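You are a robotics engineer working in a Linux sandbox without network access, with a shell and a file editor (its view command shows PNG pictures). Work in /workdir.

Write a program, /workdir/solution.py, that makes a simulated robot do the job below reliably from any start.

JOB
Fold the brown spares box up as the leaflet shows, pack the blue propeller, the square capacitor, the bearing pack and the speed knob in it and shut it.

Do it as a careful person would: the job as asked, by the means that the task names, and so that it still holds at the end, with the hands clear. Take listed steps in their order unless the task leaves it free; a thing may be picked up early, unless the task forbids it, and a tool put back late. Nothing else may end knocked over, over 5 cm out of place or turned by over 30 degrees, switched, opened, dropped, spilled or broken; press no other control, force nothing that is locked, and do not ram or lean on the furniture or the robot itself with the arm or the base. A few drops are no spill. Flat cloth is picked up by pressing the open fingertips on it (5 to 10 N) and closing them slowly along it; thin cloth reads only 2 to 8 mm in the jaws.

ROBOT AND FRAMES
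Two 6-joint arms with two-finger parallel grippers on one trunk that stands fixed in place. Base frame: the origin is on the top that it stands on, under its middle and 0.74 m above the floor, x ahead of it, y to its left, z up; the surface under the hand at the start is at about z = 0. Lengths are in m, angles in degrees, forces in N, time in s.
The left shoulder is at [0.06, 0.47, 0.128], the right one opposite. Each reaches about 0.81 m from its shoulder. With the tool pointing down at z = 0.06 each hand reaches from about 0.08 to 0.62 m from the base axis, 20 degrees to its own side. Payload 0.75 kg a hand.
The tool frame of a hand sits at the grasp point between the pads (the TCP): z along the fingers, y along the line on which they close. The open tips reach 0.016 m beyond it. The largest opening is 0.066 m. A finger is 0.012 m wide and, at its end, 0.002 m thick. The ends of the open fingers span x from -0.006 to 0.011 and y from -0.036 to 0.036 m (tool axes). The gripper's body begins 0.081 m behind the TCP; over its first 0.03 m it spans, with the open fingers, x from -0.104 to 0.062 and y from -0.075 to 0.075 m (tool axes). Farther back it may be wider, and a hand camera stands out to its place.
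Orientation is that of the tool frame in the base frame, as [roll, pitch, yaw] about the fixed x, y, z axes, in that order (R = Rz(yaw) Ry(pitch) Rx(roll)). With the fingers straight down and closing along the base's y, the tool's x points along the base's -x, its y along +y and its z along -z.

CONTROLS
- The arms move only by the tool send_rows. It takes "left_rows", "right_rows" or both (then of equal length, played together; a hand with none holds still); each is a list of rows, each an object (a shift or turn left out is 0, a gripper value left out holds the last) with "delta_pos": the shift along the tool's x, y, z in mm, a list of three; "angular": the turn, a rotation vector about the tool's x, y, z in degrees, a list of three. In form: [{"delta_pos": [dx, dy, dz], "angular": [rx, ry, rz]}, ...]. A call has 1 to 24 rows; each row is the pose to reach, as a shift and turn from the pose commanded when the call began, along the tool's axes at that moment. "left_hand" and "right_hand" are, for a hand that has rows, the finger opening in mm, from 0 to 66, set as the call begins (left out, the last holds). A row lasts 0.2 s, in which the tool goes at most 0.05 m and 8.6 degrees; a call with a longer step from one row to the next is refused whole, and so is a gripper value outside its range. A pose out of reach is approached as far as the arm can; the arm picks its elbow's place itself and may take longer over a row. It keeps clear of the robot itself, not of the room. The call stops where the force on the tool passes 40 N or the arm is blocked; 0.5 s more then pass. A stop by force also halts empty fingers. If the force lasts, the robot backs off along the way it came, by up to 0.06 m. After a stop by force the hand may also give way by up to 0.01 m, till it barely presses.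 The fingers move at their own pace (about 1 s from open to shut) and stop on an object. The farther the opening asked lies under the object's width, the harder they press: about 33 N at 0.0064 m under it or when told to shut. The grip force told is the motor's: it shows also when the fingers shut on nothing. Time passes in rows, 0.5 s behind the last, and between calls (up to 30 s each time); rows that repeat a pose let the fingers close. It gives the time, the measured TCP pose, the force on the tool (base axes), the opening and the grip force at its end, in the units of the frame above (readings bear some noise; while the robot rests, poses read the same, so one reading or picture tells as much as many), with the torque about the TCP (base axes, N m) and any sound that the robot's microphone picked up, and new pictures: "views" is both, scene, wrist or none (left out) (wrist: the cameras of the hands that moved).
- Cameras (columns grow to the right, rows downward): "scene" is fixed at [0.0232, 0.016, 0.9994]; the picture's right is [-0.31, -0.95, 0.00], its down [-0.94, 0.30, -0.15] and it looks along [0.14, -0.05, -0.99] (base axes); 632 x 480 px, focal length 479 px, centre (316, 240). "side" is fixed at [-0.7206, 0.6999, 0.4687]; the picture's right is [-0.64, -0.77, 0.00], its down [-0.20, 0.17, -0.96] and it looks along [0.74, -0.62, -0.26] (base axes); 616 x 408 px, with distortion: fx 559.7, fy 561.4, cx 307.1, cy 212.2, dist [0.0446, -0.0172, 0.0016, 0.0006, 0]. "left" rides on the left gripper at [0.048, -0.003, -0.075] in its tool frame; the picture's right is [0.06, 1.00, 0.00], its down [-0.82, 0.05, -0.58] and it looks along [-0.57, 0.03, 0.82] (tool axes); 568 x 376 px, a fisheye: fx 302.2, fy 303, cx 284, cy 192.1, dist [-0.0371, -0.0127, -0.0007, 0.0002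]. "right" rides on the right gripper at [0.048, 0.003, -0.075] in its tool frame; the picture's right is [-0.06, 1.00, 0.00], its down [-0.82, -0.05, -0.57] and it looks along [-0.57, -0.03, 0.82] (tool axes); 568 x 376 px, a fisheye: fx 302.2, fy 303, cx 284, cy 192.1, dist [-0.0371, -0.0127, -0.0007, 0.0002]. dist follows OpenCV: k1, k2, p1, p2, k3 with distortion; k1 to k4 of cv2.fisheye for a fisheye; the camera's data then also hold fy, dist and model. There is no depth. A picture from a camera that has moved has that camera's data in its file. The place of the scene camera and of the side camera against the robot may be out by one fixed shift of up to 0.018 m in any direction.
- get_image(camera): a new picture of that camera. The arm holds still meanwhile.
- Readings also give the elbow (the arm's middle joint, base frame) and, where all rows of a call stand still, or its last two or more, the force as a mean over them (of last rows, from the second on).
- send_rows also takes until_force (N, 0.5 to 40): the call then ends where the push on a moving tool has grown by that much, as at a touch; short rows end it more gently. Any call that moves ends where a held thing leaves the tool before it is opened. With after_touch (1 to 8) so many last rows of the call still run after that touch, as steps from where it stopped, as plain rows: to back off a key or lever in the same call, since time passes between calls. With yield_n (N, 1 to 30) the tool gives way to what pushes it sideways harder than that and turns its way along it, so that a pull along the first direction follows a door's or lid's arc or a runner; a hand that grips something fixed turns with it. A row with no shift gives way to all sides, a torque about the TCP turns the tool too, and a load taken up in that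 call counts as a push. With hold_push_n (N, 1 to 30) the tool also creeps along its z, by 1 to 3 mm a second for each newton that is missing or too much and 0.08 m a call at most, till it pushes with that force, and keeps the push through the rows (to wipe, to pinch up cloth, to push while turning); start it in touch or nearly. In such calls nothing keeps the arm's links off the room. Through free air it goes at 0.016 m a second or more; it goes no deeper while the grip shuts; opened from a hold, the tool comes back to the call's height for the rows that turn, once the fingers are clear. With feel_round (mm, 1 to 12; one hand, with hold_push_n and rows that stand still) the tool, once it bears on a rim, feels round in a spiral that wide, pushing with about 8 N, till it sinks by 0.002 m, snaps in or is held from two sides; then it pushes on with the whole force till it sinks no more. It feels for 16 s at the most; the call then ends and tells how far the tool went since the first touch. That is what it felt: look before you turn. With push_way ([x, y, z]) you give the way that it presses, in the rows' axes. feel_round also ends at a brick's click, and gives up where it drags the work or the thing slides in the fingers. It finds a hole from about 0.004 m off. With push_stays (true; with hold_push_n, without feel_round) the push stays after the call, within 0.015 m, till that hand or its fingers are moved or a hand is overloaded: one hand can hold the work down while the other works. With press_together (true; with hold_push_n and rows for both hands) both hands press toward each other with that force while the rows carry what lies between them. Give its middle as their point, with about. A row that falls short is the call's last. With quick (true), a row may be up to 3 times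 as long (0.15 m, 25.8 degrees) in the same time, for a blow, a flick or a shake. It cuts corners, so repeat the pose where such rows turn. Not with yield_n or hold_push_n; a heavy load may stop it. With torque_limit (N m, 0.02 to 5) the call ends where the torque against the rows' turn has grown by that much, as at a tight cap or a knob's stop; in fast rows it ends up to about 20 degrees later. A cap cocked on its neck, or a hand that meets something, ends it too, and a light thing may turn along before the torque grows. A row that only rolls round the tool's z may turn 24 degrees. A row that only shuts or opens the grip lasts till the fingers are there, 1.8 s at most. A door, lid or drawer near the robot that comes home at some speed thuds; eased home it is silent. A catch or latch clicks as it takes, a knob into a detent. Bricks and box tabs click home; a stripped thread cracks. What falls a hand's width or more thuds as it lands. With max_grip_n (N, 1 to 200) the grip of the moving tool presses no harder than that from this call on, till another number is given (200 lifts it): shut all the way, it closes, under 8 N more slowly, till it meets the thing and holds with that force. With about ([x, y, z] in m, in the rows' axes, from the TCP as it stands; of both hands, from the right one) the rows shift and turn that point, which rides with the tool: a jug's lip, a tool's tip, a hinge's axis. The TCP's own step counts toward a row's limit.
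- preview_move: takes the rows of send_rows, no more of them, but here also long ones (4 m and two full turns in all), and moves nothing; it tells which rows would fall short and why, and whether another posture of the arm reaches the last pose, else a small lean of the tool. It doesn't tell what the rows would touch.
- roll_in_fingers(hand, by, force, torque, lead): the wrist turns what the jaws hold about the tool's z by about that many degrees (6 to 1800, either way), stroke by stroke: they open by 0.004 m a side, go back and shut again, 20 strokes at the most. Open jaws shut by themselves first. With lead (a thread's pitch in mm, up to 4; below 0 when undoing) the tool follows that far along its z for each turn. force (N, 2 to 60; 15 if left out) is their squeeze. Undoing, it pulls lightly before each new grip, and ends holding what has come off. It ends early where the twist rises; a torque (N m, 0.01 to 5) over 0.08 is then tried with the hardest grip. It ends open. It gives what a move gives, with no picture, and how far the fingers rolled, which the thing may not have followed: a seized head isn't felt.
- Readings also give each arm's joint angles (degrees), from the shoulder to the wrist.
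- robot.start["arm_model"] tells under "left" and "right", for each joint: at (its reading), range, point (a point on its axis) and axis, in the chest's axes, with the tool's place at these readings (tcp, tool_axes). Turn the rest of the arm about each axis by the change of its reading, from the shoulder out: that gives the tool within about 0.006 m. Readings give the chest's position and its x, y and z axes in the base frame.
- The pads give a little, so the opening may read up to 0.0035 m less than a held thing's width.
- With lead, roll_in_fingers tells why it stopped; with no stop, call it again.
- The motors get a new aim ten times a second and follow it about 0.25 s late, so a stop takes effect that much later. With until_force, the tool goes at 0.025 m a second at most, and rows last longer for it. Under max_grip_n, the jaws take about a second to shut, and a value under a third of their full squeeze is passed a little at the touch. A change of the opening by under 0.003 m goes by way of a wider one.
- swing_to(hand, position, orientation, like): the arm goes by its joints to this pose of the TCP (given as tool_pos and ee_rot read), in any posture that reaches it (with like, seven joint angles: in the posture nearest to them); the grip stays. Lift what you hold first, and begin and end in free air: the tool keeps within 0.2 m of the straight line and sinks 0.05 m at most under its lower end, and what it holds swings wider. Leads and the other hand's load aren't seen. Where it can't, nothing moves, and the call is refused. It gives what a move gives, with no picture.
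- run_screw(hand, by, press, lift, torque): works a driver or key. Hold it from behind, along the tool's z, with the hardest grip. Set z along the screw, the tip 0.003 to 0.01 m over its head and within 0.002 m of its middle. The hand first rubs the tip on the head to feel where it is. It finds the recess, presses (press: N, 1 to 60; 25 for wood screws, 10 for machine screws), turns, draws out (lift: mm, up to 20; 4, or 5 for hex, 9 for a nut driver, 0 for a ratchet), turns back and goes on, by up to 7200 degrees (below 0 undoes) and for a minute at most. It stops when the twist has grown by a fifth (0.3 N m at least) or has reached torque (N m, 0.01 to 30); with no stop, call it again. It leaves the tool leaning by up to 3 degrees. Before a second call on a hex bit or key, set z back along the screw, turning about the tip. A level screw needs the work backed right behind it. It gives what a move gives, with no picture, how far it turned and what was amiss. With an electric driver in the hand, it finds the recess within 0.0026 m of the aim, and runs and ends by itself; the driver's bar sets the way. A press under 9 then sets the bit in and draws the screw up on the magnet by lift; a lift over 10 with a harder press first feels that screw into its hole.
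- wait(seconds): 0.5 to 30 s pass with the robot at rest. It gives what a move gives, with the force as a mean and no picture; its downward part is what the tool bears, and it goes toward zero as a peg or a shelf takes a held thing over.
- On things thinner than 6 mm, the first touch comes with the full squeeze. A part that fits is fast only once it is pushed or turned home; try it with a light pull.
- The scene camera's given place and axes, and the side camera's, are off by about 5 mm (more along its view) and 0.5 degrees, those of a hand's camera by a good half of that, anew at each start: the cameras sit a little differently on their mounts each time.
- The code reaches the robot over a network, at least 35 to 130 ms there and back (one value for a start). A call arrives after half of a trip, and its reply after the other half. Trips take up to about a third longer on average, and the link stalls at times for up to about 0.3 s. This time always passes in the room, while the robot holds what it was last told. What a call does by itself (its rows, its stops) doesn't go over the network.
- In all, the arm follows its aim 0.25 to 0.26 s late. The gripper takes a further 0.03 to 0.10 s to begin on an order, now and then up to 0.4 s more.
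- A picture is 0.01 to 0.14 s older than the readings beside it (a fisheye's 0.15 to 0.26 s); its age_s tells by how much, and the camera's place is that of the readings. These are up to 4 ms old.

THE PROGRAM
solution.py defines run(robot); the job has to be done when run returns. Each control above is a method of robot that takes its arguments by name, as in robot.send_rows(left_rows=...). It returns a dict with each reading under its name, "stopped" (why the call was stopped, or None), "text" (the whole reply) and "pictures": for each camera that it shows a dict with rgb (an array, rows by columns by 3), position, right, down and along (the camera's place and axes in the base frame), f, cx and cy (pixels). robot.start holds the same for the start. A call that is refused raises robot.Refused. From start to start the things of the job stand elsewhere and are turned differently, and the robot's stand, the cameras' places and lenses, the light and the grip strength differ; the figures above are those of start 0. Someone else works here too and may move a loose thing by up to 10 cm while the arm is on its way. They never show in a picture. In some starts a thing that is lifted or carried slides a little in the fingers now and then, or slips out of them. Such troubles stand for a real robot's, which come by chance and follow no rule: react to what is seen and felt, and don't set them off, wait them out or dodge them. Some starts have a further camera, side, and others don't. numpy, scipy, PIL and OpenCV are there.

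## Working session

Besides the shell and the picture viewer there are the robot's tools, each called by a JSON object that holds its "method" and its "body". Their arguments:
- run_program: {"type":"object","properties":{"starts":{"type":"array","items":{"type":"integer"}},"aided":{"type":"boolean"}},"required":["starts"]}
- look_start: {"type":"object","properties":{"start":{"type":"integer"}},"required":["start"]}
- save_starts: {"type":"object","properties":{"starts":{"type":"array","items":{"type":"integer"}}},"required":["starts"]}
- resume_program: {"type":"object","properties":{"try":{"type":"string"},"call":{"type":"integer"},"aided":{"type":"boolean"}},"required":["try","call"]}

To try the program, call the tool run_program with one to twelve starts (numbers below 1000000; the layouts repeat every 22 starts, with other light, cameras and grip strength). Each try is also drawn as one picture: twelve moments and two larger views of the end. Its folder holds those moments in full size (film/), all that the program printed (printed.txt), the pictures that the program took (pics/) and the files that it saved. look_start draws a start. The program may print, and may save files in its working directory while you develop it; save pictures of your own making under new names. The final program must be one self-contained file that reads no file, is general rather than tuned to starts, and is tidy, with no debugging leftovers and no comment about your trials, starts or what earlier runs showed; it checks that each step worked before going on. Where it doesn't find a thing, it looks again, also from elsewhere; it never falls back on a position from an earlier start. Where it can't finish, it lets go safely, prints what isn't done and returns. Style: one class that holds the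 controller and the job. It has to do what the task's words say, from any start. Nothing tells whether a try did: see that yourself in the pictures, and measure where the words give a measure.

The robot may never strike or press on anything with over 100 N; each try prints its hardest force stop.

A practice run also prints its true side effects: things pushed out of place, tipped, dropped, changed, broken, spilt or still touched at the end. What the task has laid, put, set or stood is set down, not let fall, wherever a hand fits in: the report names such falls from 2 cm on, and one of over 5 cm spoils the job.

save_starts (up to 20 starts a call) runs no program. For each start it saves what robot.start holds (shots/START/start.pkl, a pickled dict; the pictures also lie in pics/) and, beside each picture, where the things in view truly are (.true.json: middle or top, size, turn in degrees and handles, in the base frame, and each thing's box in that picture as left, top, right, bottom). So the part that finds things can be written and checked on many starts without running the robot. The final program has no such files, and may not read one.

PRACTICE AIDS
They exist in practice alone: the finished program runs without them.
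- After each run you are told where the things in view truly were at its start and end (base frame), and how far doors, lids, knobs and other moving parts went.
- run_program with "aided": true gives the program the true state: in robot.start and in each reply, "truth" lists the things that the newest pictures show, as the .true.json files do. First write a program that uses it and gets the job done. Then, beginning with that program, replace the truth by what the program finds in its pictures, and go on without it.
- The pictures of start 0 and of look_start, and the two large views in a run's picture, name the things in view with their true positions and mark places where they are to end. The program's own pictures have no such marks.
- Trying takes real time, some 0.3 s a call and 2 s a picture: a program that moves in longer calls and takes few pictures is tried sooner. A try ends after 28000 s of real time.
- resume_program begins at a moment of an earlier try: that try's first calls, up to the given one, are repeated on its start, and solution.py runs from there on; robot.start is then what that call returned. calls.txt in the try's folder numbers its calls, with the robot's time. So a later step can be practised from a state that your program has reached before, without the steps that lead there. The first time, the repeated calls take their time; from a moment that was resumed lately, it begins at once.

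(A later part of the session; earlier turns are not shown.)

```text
truly, at the start (base frame, m): brown spares box middle [0.219, 0.039, 0.002], turned 157.0 degrees; blue propeller middle [0.309, 0.235, 0.01], turned 41.0 degrees; brown spares box inside top [0.218, 0.037, 0.003], turned 157.0 degrees; square capacitor middle [0.184, 0.387, 0.009], turned 117.0 degrees; bearing pack middle [0.12, 0.253, 0.009], turned -4.0 degrees; speed knob middle [0.002, 0.269, 0.009], turned 91.0 degrees; brown spares box left side middle [0.321, -0.004, 0.002], turned to 0.0 degrees (shut 90.0, open 0.0); brown spares box left front ear middle [0.362, 0.093, 0.002], turned to -0.0 degrees (shut 90.0, open 0.0); brown spares box left back ear middle [0.281, -0.099, 0.002], turned to 0.0 degrees (shut 90.0, open 0.0); brown spares box front wall middle [0.259, 0.134, 0.002], turned to -0.0 degrees (shut 90.0, open 0.0); brown spares box back wall middle [0.179, -0.056, 0.002], turned to -0.0 degrees (shut 90.0, open 0.0); brown spares box wall top middle [0.27, 0.159, 0.002], turned to -0.0 degrees (shut 90.0, open 0.0); brown spares box inner wall middle [0.28, 0.184, 0.002], turned to -0.0 degrees (shut 90.0, open 0.0); leaflet middle [0.518, -0.07, 0.133], turned -86.0 degrees; brown spares box right side middle [0.117, 0.082, 0.002], turned to 0.0 degrees (shut 90.0, open 0.0); brown spares box right front ear middle [0.158, 0.179, 0.002], turned to -0.0 degrees (shut 90.0, open 0.0)
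truly, at the end (base frame, m): brown spares box middle [0.182, 0.03, 0.002], turned 177.0 degrees; blue propeller middle [0.15, 0.031, 0.013], turned 111.0 degrees; brown spares box inside top [0.182, 0.029, 0.003], turned 177.0 degrees; square capacitor middle [0.237, 0.051, 0.012], turned 177.0 degrees; bearing pack middle [0.231, 0.002, 0.012], turned -4.0 degrees; marker pen middle [0.53, 0.45, 0.009], turned -78.0 degrees; brown spares box wall top middle [0.186, 0.106, 0.05], turned to 90.9 degrees (shut 90.0, open 0.0); brown spares box left front ear middle [0.243, 0.103, 0.026], turned to 89.6 degrees (shut 90.0, open 0.0); brown spares box front wall middle [0.186, 0.11, 0.026], turned to 89.4 degrees (shut 90.0, open 0.0); brown spares box inner wall middle [0.186, 0.103, 0.026], turned to 88.2 degrees (shut 90.0, open 0.0); brown spares box lid flap middle [0.186, 0.098, 0.023], turned to 85.0 degrees (shut 90.0, open 0.0); desk calendar middle [0.61, 0.31, 0.065], turned -98.0 degrees; brown spares box right front ear middle [0.129, 0.11, 0.026], turned to 89.6 degrees (shut 90.0, open 0.0); brown spares box left back ear middle [0.237, -0.049, 0.026], turned to 90.1 degrees (shut 90.0, open 0.0); brown spares box back wall middle [0.177, -0.049, 0.026], turned to 87.8 degrees (shut 90.0, open 0.0)
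truly, parts that move: brown spares box left side turns from 90 (shut) to 0 (open) degrees: 0 at the start, 0 to 139 on the way, 89.7 at the end; brown spares box left front ear turns from 90 (shut) to 0 (open) degrees: -0 at the start, -9.3 to 158.8 on the way, 89.6 at the end; brown spares box left back ear turns from 90 (shut) to 0 (open) degrees: 0 at the start, -9.3 to 154.3 on the way, 90.1 at the end; brown spares box front wall turns from 90 (shut) to 0 (open) degrees: -0 at the start, -0.1 to 90.8 on the way, 89.4 at the end; brown spares box back wall turns from 90 (shut) to 0 (open) degrees: -0 at the start, -0.9 to 90.6 on the way, 87.8 at the end; brown spares box wall top turns from 90 (shut) to 0 (open) degrees: -0 at the start, -0.3 to 98.4 on the way, 90.9 at the end; brown spares box inner wall turns from 90 (shut) to 0 (open) degrees: -0 at the start, -0 to 110.4 on the way, 88.2 at the end; brown spares box right side turns from 90 (shut) to 0 (open) degrees: 0 at the start, 0 to 141.1 on the way, 89.8 at the end

start 212: the program ran to its end; ended at 1501 s after 941 calls; force stops 0; side effects: none; picture: runs/133_start212/film.png
truly, at the start (base frame, m): brown spares box middle [0.164, 0.018, 0.002], turned 0.0 degrees; blue propeller middle [0.086, -0.275, 0.01], turned -154.0 degrees; brown spares box inside top [0.164, 0.019, 0.003], turned 0.0 degrees; square capacitor middle [0.224, -0.312, 0.009], turned 24.0 degrees; bearing pack middle [0.316, -0.22, 0.009], turned -132.0 degrees; speed knob middle [0.283, -0.428, 0.009], turned -167.0 degrees; brown spares box right side middle [0.274, 0.017, 0.002], turned to 0.0 degrees (shut 90.0, open 0.0); brown spares box right front ear middle [0.274, -0.088, 0.002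], turned to -0.0 degrees (shut 90.0, open 0.0); brown spares box right back ear middle [0.275, 0.12, 0.002], turned to 0.0 degrees (shut 90.0, open 0.0); brown spares box front wall middle [0.163, -0.086, 0.002], turned to -0.0 degrees (shut 90.0, open 0.0); brown spares box wall top middle [0.163, -0.113, 0.002], turned to -0.0 degrees (shut 90.0, open 0.0); brown spares box back wall middle [0.164, 0.121, 0.002], turned to -0.0 degrees (shut 90.0, open 0.0); brown spares box inner wall middle [0.163, -0.14, 0.002], turned to 0.0 degrees (shut 90.0, open 0.0); brown spares box right lid wing middle [0.265, 0.221, 0.002], turned to 0.0 degrees (shut 90.0, open 0.0); brown spares box left side middle [0.053, 0.018, 0.002], turned to 0.0 degrees (shut 90.0, open 0.0); brown spares box left front ear middle [0.053, -0.087, 0.002], turned to -0.0 degrees (shut 90.0, open 0.0)
truly, at the end (base frame, m): brown spares box middle [0.184, -0.036, 0.002], turned 1.0 degrees; blue propeller middle [0.15, -0.027, 0.013], turned 114.0 degrees; brown spares box inside top [0.184, -0.035, 0.003], turned 1.0 degrees; square capacitor middle [0.236, -0.057, 0.012], turned 2.0 degrees; bearing pack middle [0.234, -0.008, 0.012], turned -177.0 degrees; speed knob middle [0.185, -0.081, 0.012], turned -165.0 degrees; brown spares box wall top middle [0.186, -0.112, 0.05], turned to 90.9 degrees (shut 90.0, open 0.0); brown spares box right front ear middle [0.243, -0.111, 0.026], turned to 89.6 degrees (shut 90.0, open 0.0); brown spares box front wall middle [0.186, -0.116, 0.026], turned to 89.4 degrees (shut 90.0, open 0.0); brown spares box inner wall middle [0.186, -0.109, 0.026], turned to 88.2 degrees (shut 90.0, open 0.0); brown spares box lid flap middle [0.185, -0.104, 0.024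], turned to 85.0 degrees (shut 90.0, open 0.0); brown spares box left front ear middle [0.128, -0.114, 0.026], turned to 89.6 degrees (shut 90.0, open 0.0); brown spares box right back ear middle [0.241, 0.04, 0.026], turned to 91.6 degrees (shut 90.0, open 0.0); brown spares box back wall middle [0.182, 0.044, 0.026], turned to 87.8 degrees (shut 90.0, open 0.0)
truly, parts that move: brown spares box right side turns from 90 (shut) to 0 (open) degrees: 0 at the start, 0 to 139.4 on the way, 89.8 at the end; brown spares box right front ear turns from 90 (shut) to 0 (open) degrees: -0 at the start, -10 to 159.1 on the way, 89.6 at the end; brown spares box right back ear turns from 90 (shut) to 0 (open) degrees: 0 at the start, -10 to 156.1 on the way, 91.6 at the end; brown spares box front wall turns from 90 (shut) to 0 (open) degrees: -0 at the start, -0.1 to 90.8 on the way, 89.4 at the end; brown spares box wall top turns from 90 (shut) to 0 (open) degrees: -0 at the start, -0 to 98.7 on the way, 90.9 at the end; brown spares box back wall turns from 90 (shut) to 0 (open) degrees: -0 at the start, -0.6 to 90.7 on the way, 87.8 at the end; brown spares box inner wall turns from 90 (shut) to 0 (open) degrees: 0 at the start, 0 to 108.8 on the way, 88.2 at the end; brown spares box right lid wing turns from 90 (shut) to 0 (open) degrees: 0 at the start, 0 to 153.6 on the way, 91.1 at the end

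start 213: the program ran to its end; ended at 1556 s after 1074 calls; force stops 0; side effects: none; picture: runs/133_start213/film.png
truly, at the start (base frame, m): brown spares box middle [0.169, 0.018, 0.002], turned 166.0 degrees; blue propeller middle [0.237, 0.228, 0.01], turned -94.0 degrees; brown spares box inside top [0.169, 0.016, 0.003], turned 166.0 degrees; square capacitor middle [0.368, 0.314, 0.009], turned -68.0 degrees; bearing pack middle [0.109, 0.307, 0.009], turned 100.0 degrees; speed knob middle [0.403, 0.221, 0.009], turned 118.0 degrees; leaflet middle [0.467, -0.189, 0.133], turned -97.0 degrees; brown spares box left lid wing middle [0.219, -0.204, 0.002], turned to 0.0 degrees (shut 90.0, open 0.0); marker pen middle [0.53, 0.4, 0.009], turned -78.0 degrees; brown spares box inner wall middle [0.206, 0.171, 0.002], turned to -0.0 degrees (shut 90.0, open 0.0); brown spares box lid flap middle [0.1, -0.268, 0.002], turned to 0.0 degrees (shut 90.0, open 0.0); brown spares box wall top middle [0.2, 0.145, 0.002], turned to -0.0 degrees (shut 90.0, open 0.0); brown spares box front wall middle [0.193, 0.118, 0.002], turned to -0.0 degrees (shut 90.0, open 0.0); brown spares box left back ear middle [0.252, -0.108, 0.002], turned to 0.0 degrees (shut 90.0, open 0.0); desk calendar middle [0.61, 0.26, 0.065], turned -98.0 degrees; brown spares box left front ear middle [0.301, 0.094, 0.002], turned to -0.0 degrees (shut 90.0, open 0.0)
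truly, at the end (base frame, m): brown spares box middle [0.185, 0.036, 0.002], turned 178.0 degrees; blue propeller middle [0.156, 0.032, 0.013], turned -4.0 degrees; brown spares box inside top [0.185, 0.035, 0.003], turned 178.0 degrees; square capacitor middle [0.24, 0.058, 0.012], turned -2.0 degrees; bearing pack middle [0.237, 0.008, 0.012], turned 178.0 degrees; speed knob middle [0.187, 0.08, 0.012], turned 117.0 degrees; leaflet middle [0.467, -0.189, 0.133], turned -97.0 degrees; marker pen middle [0.53, 0.4, 0.009], turned -78.0 degrees; brown spares box wall top middle [0.187, 0.112, 0.049], turned to 92.0 degrees (shut 90.0, open 0.0); brown spares box left front ear middle [0.244, 0.111, 0.026], turned to 89.6 degrees (shut 90.0, open 0.0); brown spares box front wall middle [0.187, 0.116, 0.026], turned to 89.4 degrees (shut 90.0, open 0.0); brown spares box inner wall middle [0.187, 0.109, 0.026], turned to 87.1 degrees (shut 90.0, open 0.0); brown spares box lid flap middle [0.187, 0.104, 0.023], turned to 85.0 degrees (shut 90.0, open 0.0); desk calendar middle [0.61, 0.26, 0.065], turned -98.0 degrees; brown spares box left back ear middle [0.242, -0.04, 0.026], turned to 91.8 degrees (shut 90.0, open 0.0); brown spares box back wall middle [0.182, -0.044, 0.026], turned to 87.8 degrees (shut 90.0, open 0.0)
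truly, parts that move: brown spares box left lid wing turns from 90 (shut) to 0 (open) degrees: 0 at the start, -0.5 to 153 on the way, 90.6 at the end; brown spares box inner wall turns from 90 (shut) to 0 (open) degrees: -0 at the start, -0 to 108.9 on the way, 87.1 at the end; brown spares box lid flap turns from 90 (shut) to 0 (open) degrees: 0 at the start, -17.8 to 132.8 on the way, 85 at the end; brown spares box wall top turns from 90 (shut) to 0 (open) degrees: -0 at the start, -0.2 to 98.4 on the way, 92 at the end; brown spares box front wall turns from 90 (shut) to 0 (open) degrees: -0 at the start, -0.1 to 90.6 on the way, 89.4 at the end; brown spares box left back ear turns from 90 (shut) to 0 (open) degrees: 0 at the start, -10.9 to 155.9 on the way, 91.8 at the end; brown spares box left front ear turns from 90 (shut) to 0 (open) degrees: -0 at the start, -10.9 to 158.5 on the way, 89.6 at the end; brown spares box right front ear turns from 90 (shut) to 0 (open) degrees: -0 at the start, -9.8 to 158.8 on the way, 89.6 at the end
```

```bash
cd /workdir
cat > tools/fin2 <<'E'
#!/usr/bin/env python3
import sys,glob,cv2,numpy as np,os
T=[]
for r in sorted(glob.glob(f'/workdir/runs/{sys.argv[1]}_*')):
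    fs=sorted(glob.glob(r+'/pics/*.png'),key=lambda f:int(os.path.basename(f).split('_')[0]))
    a=cv2.resize(cv2.imread(fs[-8])[0:330,100:474],(272,240),interpolation=cv2.INTER_AREA)
    b=cv2.resize(cv2.imread(fs[-4])[0:300,110:450],(272,240),interpolation=cv2.INTER_AREA)
    t=np.hstack([a,b]);cv2.putText(t,r.split('start')[-1],(3,18),0,.7,(0,0,255),2);T.append(t)
while len(T)%3: T.append(0*T[0])
cv2.imwrite('/workdir/view/a.png',np.vstack([np.hstack(T[i:i+3]) for i in range(0,len(T),3)]))
E
chmod +x tools/fin2; tools/fin2 133
```

```text
(no output)
```

View /workdir/view/a.png

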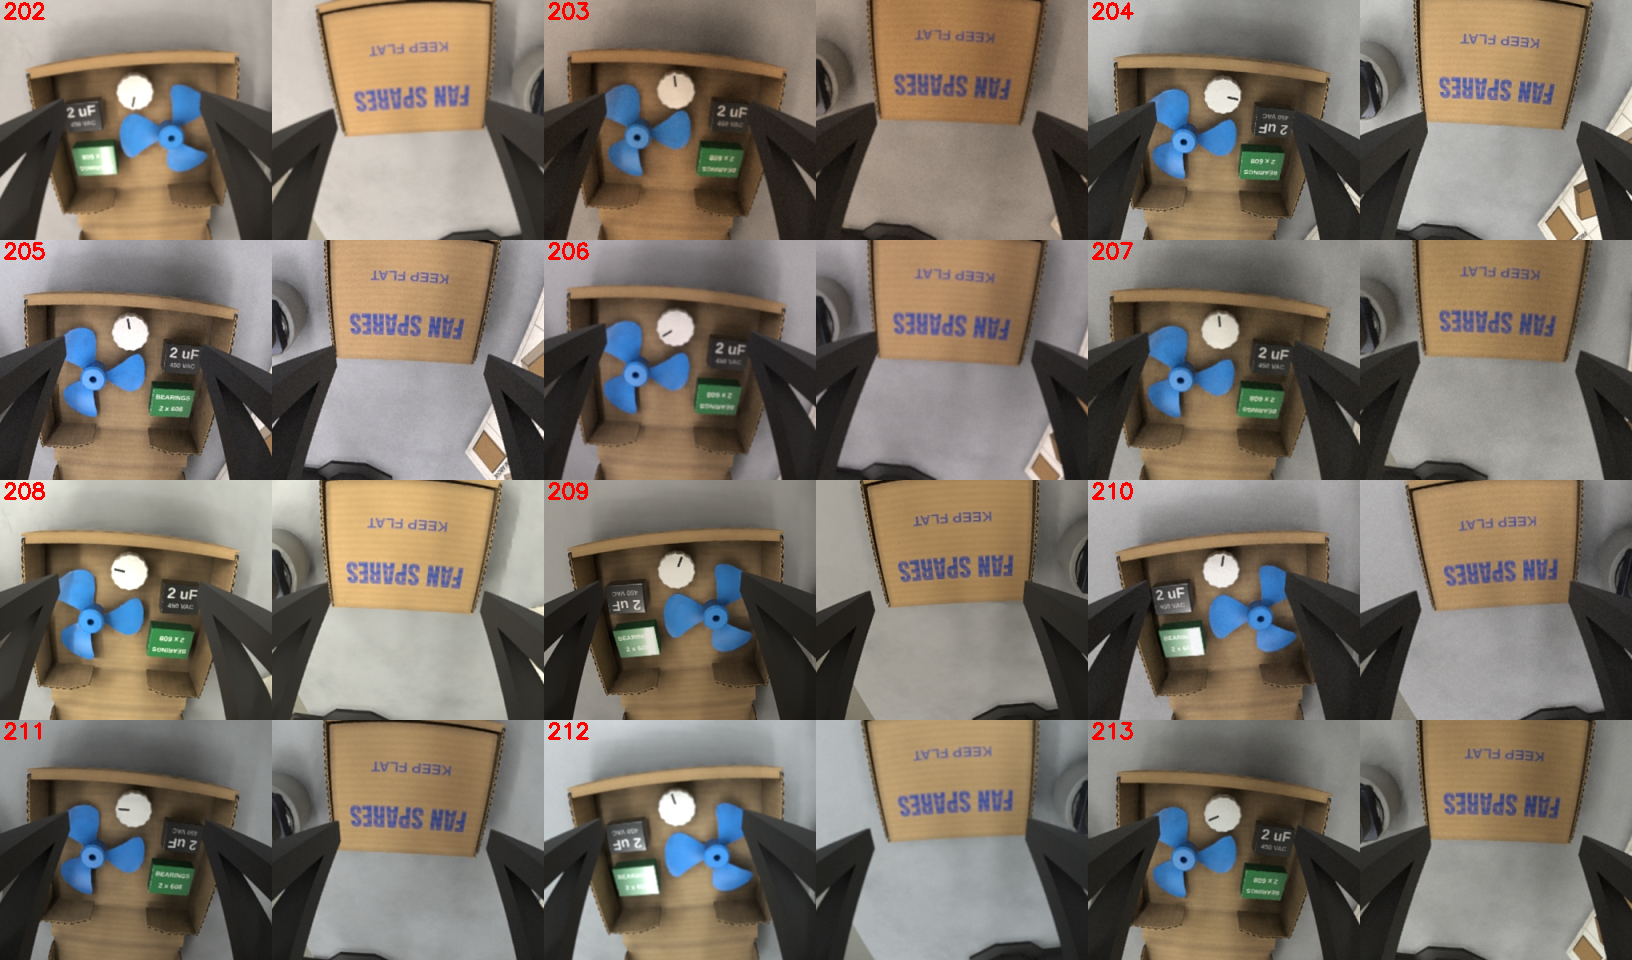

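```bash
cd /workdir; cmp solution.py dev/main_v10.py && echo v10
```

```text
v10
```

{"method": "run_program", "body": {"starts": [214,215,216,217,218,219,220,221,222,223]}}

```text
start 214: the program ran to its end; ended at 1508 s after 1011 calls; force stops 0; side effects: none; picture: runs/134_start214/film.png
truly, at the start (base frame, m): brown spares box middle [0.221, 0.089, 0.002], turned 26.0 degrees; blue propeller middle [0.028, -0.161, 0.01], turned -80.0 degrees; brown spares box inside top [0.22, 0.091, 0.003], turned 26.0 degrees; square capacitor middle [0.136, -0.086, 0.009], turned 145.0 degrees; bearing pack middle [0.288, -0.227, 0.009], turned -33.0 degrees; speed knob middle [0.154, -0.274, 0.009], turned -125.0 degrees; brown spares box front wall middle [0.267, -0.003, 0.002], turned to -0.0 degrees (shut 90.0, open 0.0); brown spares box wall top middle [0.279, -0.028, 0.002], turned to -0.0 degrees (shut 90.0, open 0.0); brown spares box right front ear middle [0.366, 0.044, 0.002], turned to -0.0 degrees (shut 90.0, open 0.0); brown spares box inner wall middle [0.291, -0.052, 0.002], turned to 0.0 degrees (shut 90.0, open 0.0); brown spares box right side middle [0.32, 0.138, 0.002], turned to 0.0 degrees (shut 90.0, open 0.0); brown spares box left front ear middle [0.168, -0.054, 0.002], turned to -0.0 degrees (shut 90.0, open 0.0); brown spares box left side middle [0.122, 0.04, 0.002], turned to 0.0 degrees (shut 90.0, open 0.0); brown spares box back wall middle [0.175, 0.182, 0.002], turned to -0.0 degrees (shut 90.0, open 0.0); brown spares box right back ear middle [0.275, 0.23, 0.002], turned to 0.0 degrees (shut 90.0, open 0.0); brown spares box left back ear middle [0.076, 0.132, 0.002], turned to 0.0 degrees (shut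 90.0, open 0.0)
truly, at the end (base frame, m): brown spares box middle [0.188, -0.029, 0.002], turned 1.0 degrees; blue propeller middle [0.155, -0.028, 0.013], turned -121.0 degrees; brown spares box inside top [0.188, -0.028, 0.003], turned 1.0 degrees; square capacitor middle [0.245, -0.05, 0.012], turned 3.0 degrees; bearing pack middle [0.241, -0.001, 0.012], turned 179.0 degrees; speed knob middle [0.191, -0.073, 0.012], turned -125.0 degrees; brown spares box wall top middle [0.189, -0.105, 0.05], turned to 91.0 degrees (shut 90.0, open 0.0); brown spares box right front ear middle [0.247, -0.104, 0.026], turned to 89.6 degrees (shut 90.0, open 0.0); brown spares box front wall middle [0.19, -0.109, 0.026], turned to 89.4 degrees (shut 90.0, open 0.0); brown spares box inner wall middle [0.189, -0.102, 0.026], turned to 88.2 degrees (shut 90.0, open 0.0); brown spares box lid flap middle [0.189, -0.097, 0.023], turned to 85.1 degrees (shut 90.0, open 0.0); brown spares box left front ear middle [0.132, -0.107, 0.026], turned to 89.6 degrees (shut 90.0, open 0.0); brown spares box right back ear middle [0.245, 0.046, 0.026], turned to 92.5 degrees (shut 90.0, open 0.0); brown spares box back wall middle [0.186, 0.051, 0.026], turned to 87.9 degrees (shut 90.0, open 0.0)
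truly, parts that move: brown spares box front wall turns from 90 (shut) to 0 (open) degrees: -0 at the start, -0.1 to 90.5 on the way, 89.4 at the end; brown spares box wall top turns from 90 (shut) to 0 (open) degrees: -0 at the start, -0.2 to 98.3 on the way, 91 at the end; brown spares box right front ear turns from 90 (shut) to 0 (open) degrees: -0 at the start, -8.8 to 159 on the way, 89.6 at the end; brown spares box inner wall turns from 90 (shut) to 0 (open) degrees: 0 at the start, 0 to 109.3 on the way, 88.2 at the end; brown spares box right side turns from 90 (shut) to 0 (open) degrees: 0 at the start, 0 to 138.8 on the way, 89.8 at the end; brown spares box left front ear turns from 90 (shut) to 0 (open) degrees: -0 at the start, -12.8 to 158.7 on the way, 89.6 at the end; brown spares box left side turns from 90 (shut) to 0 (open) degrees: 0 at the start, 0 to 140.7 on the way, 89.8 at the end; brown spares box back wall turns from 90 (shut) to 0 (open) degrees: -0 at the start, -0.6 to 90.7 on the way, 87.9 at the end
Trying again, because the bearing pack is not between the fingers.

start 215: the program ran to its end; ended at 1529 s after 1025 calls; force stops 0; side effects: none; picture: runs/134_start215/film.png
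truly, at the start (base frame, m): brown spares box middle [0.211, -0.104, 0.002], turned 172.0 degrees; blue propeller middle [0.131, 0.176, 0.01], turned -124.0 degrees; brown spares box inside top [0.211, -0.106, 0.003], turned 172.0 degrees; square capacitor middle [0.067, 0.334, 0.009], turned 177.0 degrees; bearing pack middle [0.029, 0.096, 0.009], turned -82.0 degrees; speed knob middle [0.234, 0.317, 0.009], turned 130.0 degrees; brown spares box wall top middle [0.228, 0.025, 0.002], turned to -0.0 degrees (shut 90.0, open 0.0); brown spares box front wall middle [0.225, -0.002, 0.002], turned to -0.0 degrees (shut 90.0, open 0.0); brown spares box left front ear middle [0.335, -0.015, 0.002], turned to -0.0 degrees (shut 90.0, open 0.0); brown spares box inner wall middle [0.232, 0.052, 0.002], turned to 0.0 degrees (shut 90.0, open 0.0); brown spares box left side middle [0.321, -0.119, 0.002], turned to 0.0 degrees (shut 90.0, open 0.0); brown spares box right front ear middle [0.116, 0.014, 0.002], turned to -0.0 degrees (shut 90.0, open 0.0); brown spares box right side middle [0.101, -0.09, 0.002], turned to 0.0 degrees (shut 90.0, open 0.0); leaflet middle [0.491, -0.162, 0.133], turned -87.0 degrees; brown spares box back wall middle [0.197, -0.207, 0.002], turned to -0.0 degrees (shut 90.0, open 0.0); brown spares box left back ear middle [0.307, -0.221, 0.002], turned to 0.0 degrees (shut 90.0, open 0.0)
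truly, at the end (base frame, m): brown spares box middle [0.179, 0.031, 0.002], turned 178.0 degrees; blue propeller middle [0.151, 0.028, 0.013], turned -8.0 degrees; brown spares box inside top [0.179, 0.029, 0.003], turned 178.0 degrees; square capacitor middle [0.234, 0.054, 0.012], turned -3.0 degrees; bearing pack middle [0.229, 0.004, 0.012], turned -7.0 degrees; speed knob middle [0.183, 0.076, 0.012], turned 128.0 degrees; marker pen middle [0.48, 0.35, 0.009], turned -78.0 degrees; brown spares box wall top middle [0.182, 0.107, 0.05], turned to 90.6 degrees (shut 90.0, open 0.0); leaflet middle [0.491, -0.162, 0.133], turned -87.0 degrees; brown spares box left front ear middle [0.239, 0.105, 0.026], turned to 89.6 degrees (shut 90.0, open 0.0); brown spares box front wall middle [0.182, 0.11, 0.026], turned to 89.4 degrees (shut 90.0, open 0.0); brown spares box inner wall middle [0.182, 0.103, 0.026], turned to 88.5 degrees (shut 90.0, open 0.0); brown spares box lid flap middle [0.182, 0.099, 0.025], turned to 85.6 degrees (shut 90.0, open 0.0); desk calendar middle [0.56, 0.21, 0.065], turned -98.0 degrees; brown spares box right front ear middle [0.125, 0.109, 0.026], turned to 89.6 degrees (shut 90.0, open 0.0); brown spares box left back ear middle [0.235, -0.046, 0.026], turned to 91.3 degrees (shut 90.0, open 0.0)
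truly, parts that move: brown spares box wall top turns from 90 (shut) to 0 (open) degrees: -0 at the start, -0.2 to 98.4 on the way, 90.6 at the end; brown spares box front wall turns from 90 (shut) to 0 (open) degrees: -0 at the start, -0.1 to 90.4 on the way, 89.4 at the end; brown spares box left front ear turns from 90 (shut) to 0 (open) degrees: -0 at the start, -10.1 to 159.1 on the way, 89.6 at the end; brown spares box inner wall turns from 90 (shut) to 0 (open) degrees: 0 at the start, 0 to 109.4 on the way, 88.5 at the end; brown spares box left side turns from 90 (shut) to 0 (open) degrees: 0 at the start, 0 to 139.4 on the way, 89.8 at the end; brown spares box right front ear turns from 90 (shut) to 0 (open) degrees: -0 at the start, -12.6 to 158.6 on the way, 89.6 at the end; brown spares box right side turns from 90 (shut) to 0 (open) degrees: 0 at the start, 0 to 140.6 on the way, 89.8 at the end; brown spares box back wall turns from 90 (shut) to 0 (open) degrees: -0 at the start, -0.6 to 90.7 on the way, 87.7 at the end

start 216: the program ran to its end; ended at 1526 s after 1016 calls; force stops 0; side effects: none; picture: runs/134_start216/film.png
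truly, at the start (base frame, m): brown spares box middle [0.197, -0.14, 0.002], turned -176.0 degrees; blue propeller middle [0.22, 0.189, 0.01], turned -61.0 degrees; brown spares box inside top [0.197, -0.142, 0.003], turned -176.0 degrees; square capacitor middle [0.107, 0.121, 0.009], turned 43.0 degrees; bearing pack middle [0.068, 0.35, 0.009], turned -5.0 degrees; speed knob middle [0.335, 0.11, 0.009], turned 97.0 degrees; brown spares box left front ear middle [0.299, -0.027, 0.002], turned to -0.0 degrees (shut 90.0, open 0.0); leaflet middle [0.442, -0.191, 0.133], turned -86.0 degrees; brown spares box left side middle [0.308, -0.132, 0.002], turned to 0.0 degrees (shut 90.0, open 0.0); brown spares box front wall middle [0.189, -0.037, 0.002], turned to -0.0 degrees (shut 90.0, open 0.0); brown spares box wall top middle [0.187, -0.01, 0.002], turned to -0.0 degrees (shut 90.0, open 0.0); brown spares box inner wall middle [0.185, 0.017, 0.002], turned to 0.0 degrees (shut 90.0, open 0.0); brown spares box left back ear middle [0.315, -0.234, 0.002], turned to 0.0 degrees (shut 90.0, open 0.0); brown spares box back wall middle [0.205, -0.243, 0.002], turned to -0.0 degrees (shut 90.0, open 0.0); brown spares box right front ear middle [0.079, -0.044, 0.002], turned to -0.0 degrees (shut 90.0, open 0.0); brown spares box right side middle [0.087, -0.149, 0.002], turned to 0.0 degrees (shut 90.0, open 0.0)
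truly, at the end (base frame, m): brown spares box middle [0.186, 0.03, 0.002], turned 179.0 degrees; blue propeller middle [0.158, 0.025, 0.013], turned -3.0 degrees; brown spares box inside top [0.186, 0.029, 0.003], turned 179.0 degrees; square capacitor middle [0.243, 0.052, 0.012], turned -180.0 degrees; bearing pack middle [0.237, 0.002, 0.012], turned -1.0 degrees; speed knob middle [0.189, 0.075, 0.012], turned 96.0 degrees; leaflet middle [0.442, -0.191, 0.133], turned -86.0 degrees; marker pen middle [0.53, 0.4, 0.009], turned -78.0 degrees; brown spares box wall top middle [0.188, 0.106, 0.05], turned to 91.1 degrees (shut 90.0, open 0.0); brown spares box left front ear middle [0.245, 0.105, 0.026], turned to 89.6 degrees (shut 90.0, open 0.0); brown spares box front wall middle [0.188, 0.11, 0.026], turned to 89.4 degrees (shut 90.0, open 0.0); brown spares box inner wall middle [0.188, 0.103, 0.026], turned to 88.1 degrees (shut 90.0, open 0.0); brown spares box lid flap middle [0.188, 0.098, 0.023], turned to 85.0 degrees (shut 90.0, open 0.0); brown spares box right front ear middle [0.13, 0.107, 0.026], turned to 89.6 degrees (shut 90.0, open 0.0); desk calendar middle [0.61, 0.26, 0.065], turned -98.0 degrees; brown spares box left back ear middle [0.245, -0.045, 0.026], turned to 92.2 degrees (shut 90.0, open 0.0)
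truly, parts that move: brown spares box left front ear turns from 90 (shut) to 0 (open) degrees: -0 at the start, -9.4 to 159 on the way, 89.6 at the end; brown spares box left side turns from 90 (shut) to 0 (open) degrees: 0 at the start, 0 to 139.1 on the way, 89.8 at the end; brown spares box front wall turns from 90 (shut) to 0 (open) degrees: -0 at the start, -0.1 to 90.7 on the way, 89.4 at the end; brown spares box wall top turns from 90 (shut) to 0 (open) degrees: -0 at the start, -0.2 to 98.8 on the way, 91.1 at the end; brown spares box inner wall turns from 90 (shut) to 0 (open) degrees: 0 at the start, 0 to 110.4 on the way, 88.1 at the end; brown spares box left back ear turns from 90 (shut) to 0 (open) degrees: 0 at the start, -9.3 to 156.1 on the way, 92.2 at the end; brown spares box back wall turns from 90 (shut) to 0 (open) degrees: -0 at the start, -0.5 to 90.7 on the way, 87.8 at the end; brown spares box right front ear turns from 90 (shut) to 0 (open) degrees: -0 at the start, -9.7 to 158.6 on the way, 89.6 at the end

start 217: the program ran to its end; ended at 1528 s after 983 calls; force stops 0; side effects: none; picture: runs/134_start217/film.png
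truly, at the start (base frame, m): brown spares box middle [0.171, -0.1, 0.002], turned 157.0 degrees; blue propeller middle [0.342, 0.261, 0.01], turned 103.0 degrees; brown spares box inside top [0.171, -0.101, 0.003], turned 157.0 degrees; square capacitor middle [0.369, 0.151, 0.009], turned -81.0 degrees; bearing pack middle [0.066, 0.211, 0.009], turned -20.0 degrees; speed knob middle [0.152, 0.255, 0.009], turned 121.0 degrees; leaflet middle [0.461, -0.124, 0.133], turned -97.0 degrees; brown spares box left front ear middle [0.315, -0.047, 0.002], turned to -0.0 degrees (shut 90.0, open 0.0); brown spares box left side middle [0.273, -0.144, 0.002], turned to 0.0 degrees (shut 90.0, open 0.0); brown spares box wall top middle [0.224, 0.02, 0.002], turned to -0.0 degrees (shut 90.0, open 0.0); brown spares box front wall middle [0.213, -0.005, 0.002], turned to -0.0 degrees (shut 90.0, open 0.0); brown spares box inner wall middle [0.234, 0.045, 0.002], turned to 0.0 degrees (shut 90.0, open 0.0); brown spares box left back ear middle [0.232, -0.238, 0.002], turned to 0.0 degrees (shut 90.0, open 0.0); brown spares box right front ear middle [0.112, 0.041, 0.002], turned to -0.0 degrees (shut 90.0, open 0.0); marker pen middle [0.53, 0.4, 0.009], turned -78.0 degrees; brown spares box back wall middle [0.13, -0.194, 0.002], turned to -0.0 degrees (shut 90.0, open 0.0)
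truly, at the end (base frame, m): brown spares box middle [0.184, 0.032, 0.002], turned 179.0 degrees; blue propeller middle [0.149, 0.029, 0.013], turned -124.0 degrees; brown spares box inside top [0.184, 0.031, 0.003], turned 179.0 degrees; square capacitor middle [0.24, 0.055, 0.012], turned 0.0 degrees; bearing pack middle [0.233, 0.005, 0.012], turned -3.0 degrees; speed knob middle [0.186, 0.077, 0.012], turned 120.0 degrees; marker pen middle [0.53, 0.4, 0.009], turned -78.0 degrees; leaflet middle [0.461, -0.124, 0.133], turned -97.0 degrees; brown spares box wall top middle [0.185, 0.108, 0.05], turned to 90.5 degrees (shut 90.0, open 0.0); brown spares box left front ear middle [0.243, 0.107, 0.026], turned to 89.6 degrees (shut 90.0, open 0.0); brown spares box front wall middle [0.185, 0.112, 0.026], turned to 89.4 degrees (shut 90.0, open 0.0); brown spares box inner wall middle [0.185, 0.105, 0.026], turned to 88.6 degrees (shut 90.0, open 0.0); brown spares box lid flap middle [0.185, 0.1, 0.023], turned to 85.0 degrees (shut 90.0, open 0.0); brown spares box right front ear middle [0.128, 0.109, 0.026], turned to 89.6 degrees (shut 90.0, open 0.0); desk calendar middle [0.61, 0.26, 0.065], turned -98.0 degrees; brown spares box left back ear middle [0.242, -0.044, 0.026], turned to 90.9 degrees (shut 90.0, open 0.0)
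truly, parts that move: brown spares box left front ear turns from 90 (shut) to 0 (open) degrees: -0 at the start, -10.3 to 158.6 on the way, 89.6 at the end; brown spares box left side turns from 90 (shut) to 0 (open) degrees: 0 at the start, 0 to 139.5 on the way, 89.7 at the end; brown spares box wall top turns from 90 (shut) to 0 (open) degrees: -0 at the start, -0.2 to 98.9 on the way, 90.5 at the end; brown spares box front wall turns from 90 (shut) to 0 (open) degrees: -0 at the start, -0.1 to 90.7 on the way, 89.4 at the end; brown spares box inner wall turns from 90 (shut) to 0 (open) degrees: 0 at the start, 0 to 110.4 on the way, 88.6 at the end; brown spares box left back ear turns from 90 (shut) to 0 (open) degrees: 0 at the start, -10.3 to 155.8 on the way, 90.9 at the end; brown spares box right front ear turns from 90 (shut) to 0 (open) degrees: -0 at the start, -12.3 to 159.4 on the way, 89.6 at the end; brown spares box back wall turns from 90 (shut) to 0 (open) degrees: -0 at the start, -0.5 to 90.7 on the way, 87.8 at the end

start 218: the program ran to its end; ended at 1735 s after 1137 calls; force stops 1, the hardest at 44 N; side effects: none; picture: runs/134_start218/film.png
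truly, at the start (base frame, m): brown spares box middle [0.185, -0.105, 0.002], turned -177.0 degrees; blue propeller middle [0.222, 0.179, 0.01], turned -109.0 degrees; brown spares box inside top [0.185, -0.107, 0.003], turned -177.0 degrees; square capacitor middle [0.106, 0.199, 0.009], turned -108.0 degrees; bearing pack middle [0.047, 0.314, 0.009], turned 74.0 degrees; speed knob middle [0.389, 0.176, 0.009], turned 27.0 degrees; brown spares box left front ear middle [0.291, 0.005, 0.002], turned to -0.0 degrees (shut 90.0, open 0.0); brown spares box front wall middle [0.181, -0.002, 0.002], turned to -0.0 degrees (shut 90.0, open 0.0); brown spares box wall top middle [0.179, 0.026, 0.002], turned to -0.0 degrees (shut 90.0, open 0.0); brown spares box inner wall middle [0.178, 0.052, 0.002], turned to 0.0 degrees (shut 90.0, open 0.0); brown spares box left side middle [0.296, -0.1, 0.002], turned to 0.0 degrees (shut 90.0, open 0.0); leaflet middle [0.489, -0.1, 0.133], turned -79.0 degrees; brown spares box right front ear middle [0.07, -0.005, 0.002], turned to -0.0 degrees (shut 90.0, open 0.0); brown spares box left back ear middle [0.3, -0.203, 0.002], turned to 0.0 degrees (shut 90.0, open 0.0); brown spares box back wall middle [0.19, -0.208, 0.002], turned to -0.0 degrees (shut 90.0, open 0.0); brown spares box right side middle [0.075, -0.11, 0.002], turned to 0.0 degrees (shut 90.0, open 0.0)
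truly, at the end (base frame, m): brown spares box middle [0.18, 0.027, 0.002], turned 179.0 degrees; blue propeller middle [0.149, 0.023, 0.013], turned -3.0 degrees; brown spares box inside top [0.18, 0.025, 0.003], turned 179.0 degrees; square capacitor middle [0.236, 0.048, 0.012], turned -2.0 degrees; bearing pack middle [0.231, -0.001, 0.012], turned 174.0 degrees; speed knob middle [0.182, 0.072, 0.012], turned 25.0 degrees; marker pen middle [0.53, 0.35, 0.009], turned -78.0 degrees; brown spares box wall top middle [0.181, 0.103, 0.05], turned to 90.6 degrees (shut 90.0, open 0.0); brown spares box left front ear middle [0.239, 0.101, 0.026], turned to 89.6 degrees (shut 90.0, open 0.0); brown spares box front wall middle [0.182, 0.106, 0.026], turned to 89.4 degrees (shut 90.0, open 0.0); brown spares box inner wall middle [0.181, 0.099, 0.026], turned to 88.5 degrees (shut 90.0, open 0.0); brown spares box lid flap middle [0.181, 0.094, 0.024], turned to 85.0 degrees (shut 90.0, open 0.0); brown spares box right front ear middle [0.124, 0.104, 0.026], turned to 89.6 degrees (shut 90.0, open 0.0); leaflet middle [0.489, -0.1, 0.133], turned -79.0 degrees; brown spares box left back ear middle [0.238, -0.05, 0.026], turned to 90.4 degrees (shut 90.0, open 0.0); brown spares box back wall middle [0.178, -0.053, 0.026], turned to 87.7 degrees (shut 90.0, open 0.0)
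truly, parts that move: brown spares box left front ear turns from 90 (shut) to 0 (open) degrees: -0 at the start, -10.6 to 158.1 on the way, 89.6 at the end; brown spares box front wall turns from 90 (shut) to 0 (open) degrees: -0 at the start, -0.2 to 90.8 on the way, 89.4 at the end; brown spares box wall top turns from 90 (shut) to 0 (open) degrees: -0 at the start, -0.1 to 98.6 on the way, 90.6 at the end; brown spares box inner wall turns from 90 (shut) to 0 (open) degrees: 0 at the start, 0 to 107.7 on the way, 88.5 at the end; brown spares box left side turns from 90 (shut) to 0 (open) degrees: 0 at the start, 0 to 139.6 on the way, 89.7 at the end; brown spares box right front ear turns from 90 (shut) to 0 (open) degrees: -0 at the start, -11.4 to 158.6 on the way, 89.6 at the end; brown spares box left back ear turns from 90 (shut) to 0 (open) degrees: 0 at the start, -10.5 to 156.3 on the way, 90.4 at the end; brown spares box back wall turns from 90 (shut) to 0 (open) degrees: -0 at the start, -0.5 to 90.7 on the way, 87.7 at the end
Trying again, because stopped in row 1 (left hand): the force on the tool passed its limit at 44 N (the readings are from after the stop); the commanded pose is now the measured one.
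Trying again, because the bearing pack is not between the fingers.

start 219: the program ran to its end; ended at 1494 s after 1000 calls; force stops 0; side effects: none; picture: runs/134_start219/film.png
truly, at the start (base frame, m): brown spares box middle [0.194, -0.021, 0.002], turned -19.0 degrees; blue propeller middle [0.012, -0.221, 0.01], turned 125.0 degrees; brown spares box inside top [0.194, -0.019, 0.003], turned -19.0 degrees; square capacitor middle [0.244, -0.34, 0.009], turned -175.0 degrees; bearing pack middle [0.167, -0.274, 0.009], turned -5.0 degrees; speed knob middle [0.104, -0.336, 0.009], turned -83.0 degrees; brown spares box lid flap middle [0.288, 0.258, 0.002], turned to 0.0 degrees (shut 90.0, open 0.0); brown spares box lid middle [0.258, 0.17, 0.002], turned to 0.0 degrees (shut 90.0, open 0.0); brown spares box right lid wing middle [0.354, 0.14, 0.002], turned to 0.0 degrees (shut 90.0, open 0.0); brown spares box right front ear middle [0.265, -0.156, 0.002], turned to -0.0 degrees (shut 90.0, open 0.0); brown spares box left lid wing middle [0.164, 0.205, 0.002], turned to 0.0 degrees (shut 90.0, open 0.0)
truly, at the end (base frame, m): brown spares box middle [0.181, -0.032, 0.002], turned 2.0 degrees; blue propeller middle [0.149, -0.027, 0.013], turned 117.0 degrees; brown spares box inside top [0.181, -0.03, 0.003], turned 2.0 degrees; square capacitor middle [0.237, -0.052, 0.012], turned -178.0 degrees; bearing pack middle [0.232, -0.004, 0.012], turned -178.0 degrees; speed knob middle [0.185, -0.077, 0.012], turned -79.0 degrees; brown spares box wall top middle [0.183, -0.108, 0.05], turned to 90.7 degrees (shut 90.0, open 0.0); brown spares box right front ear middle [0.241, -0.105, 0.026], turned to 89.6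 degrees (shut 90.0, open 0.0); brown spares box front wall middle [0.184, -0.111, 0.026], turned to 89.4 degrees (shut 90.0, open 0.0); brown spares box inner wall middle [0.183, -0.104, 0.026], turned to 88.4 degrees (shut 90.0, open 0.0); brown spares box lid flap middle [0.183, -0.099, 0.024], turned to 84.9 degrees (shut 90.0, open 0.0); brown spares box left front ear middle [0.126, -0.11, 0.026], turned to 89.6 degrees (shut 90.0, open 0.0); brown spares box right back ear middle [0.237, 0.046, 0.026], turned to 90.6 degrees (shut 90.0, open 0.0); brown spares box back wall middle [0.178, 0.048, 0.026], turned to 87.6 degrees (shut 90.0, open 0.0)
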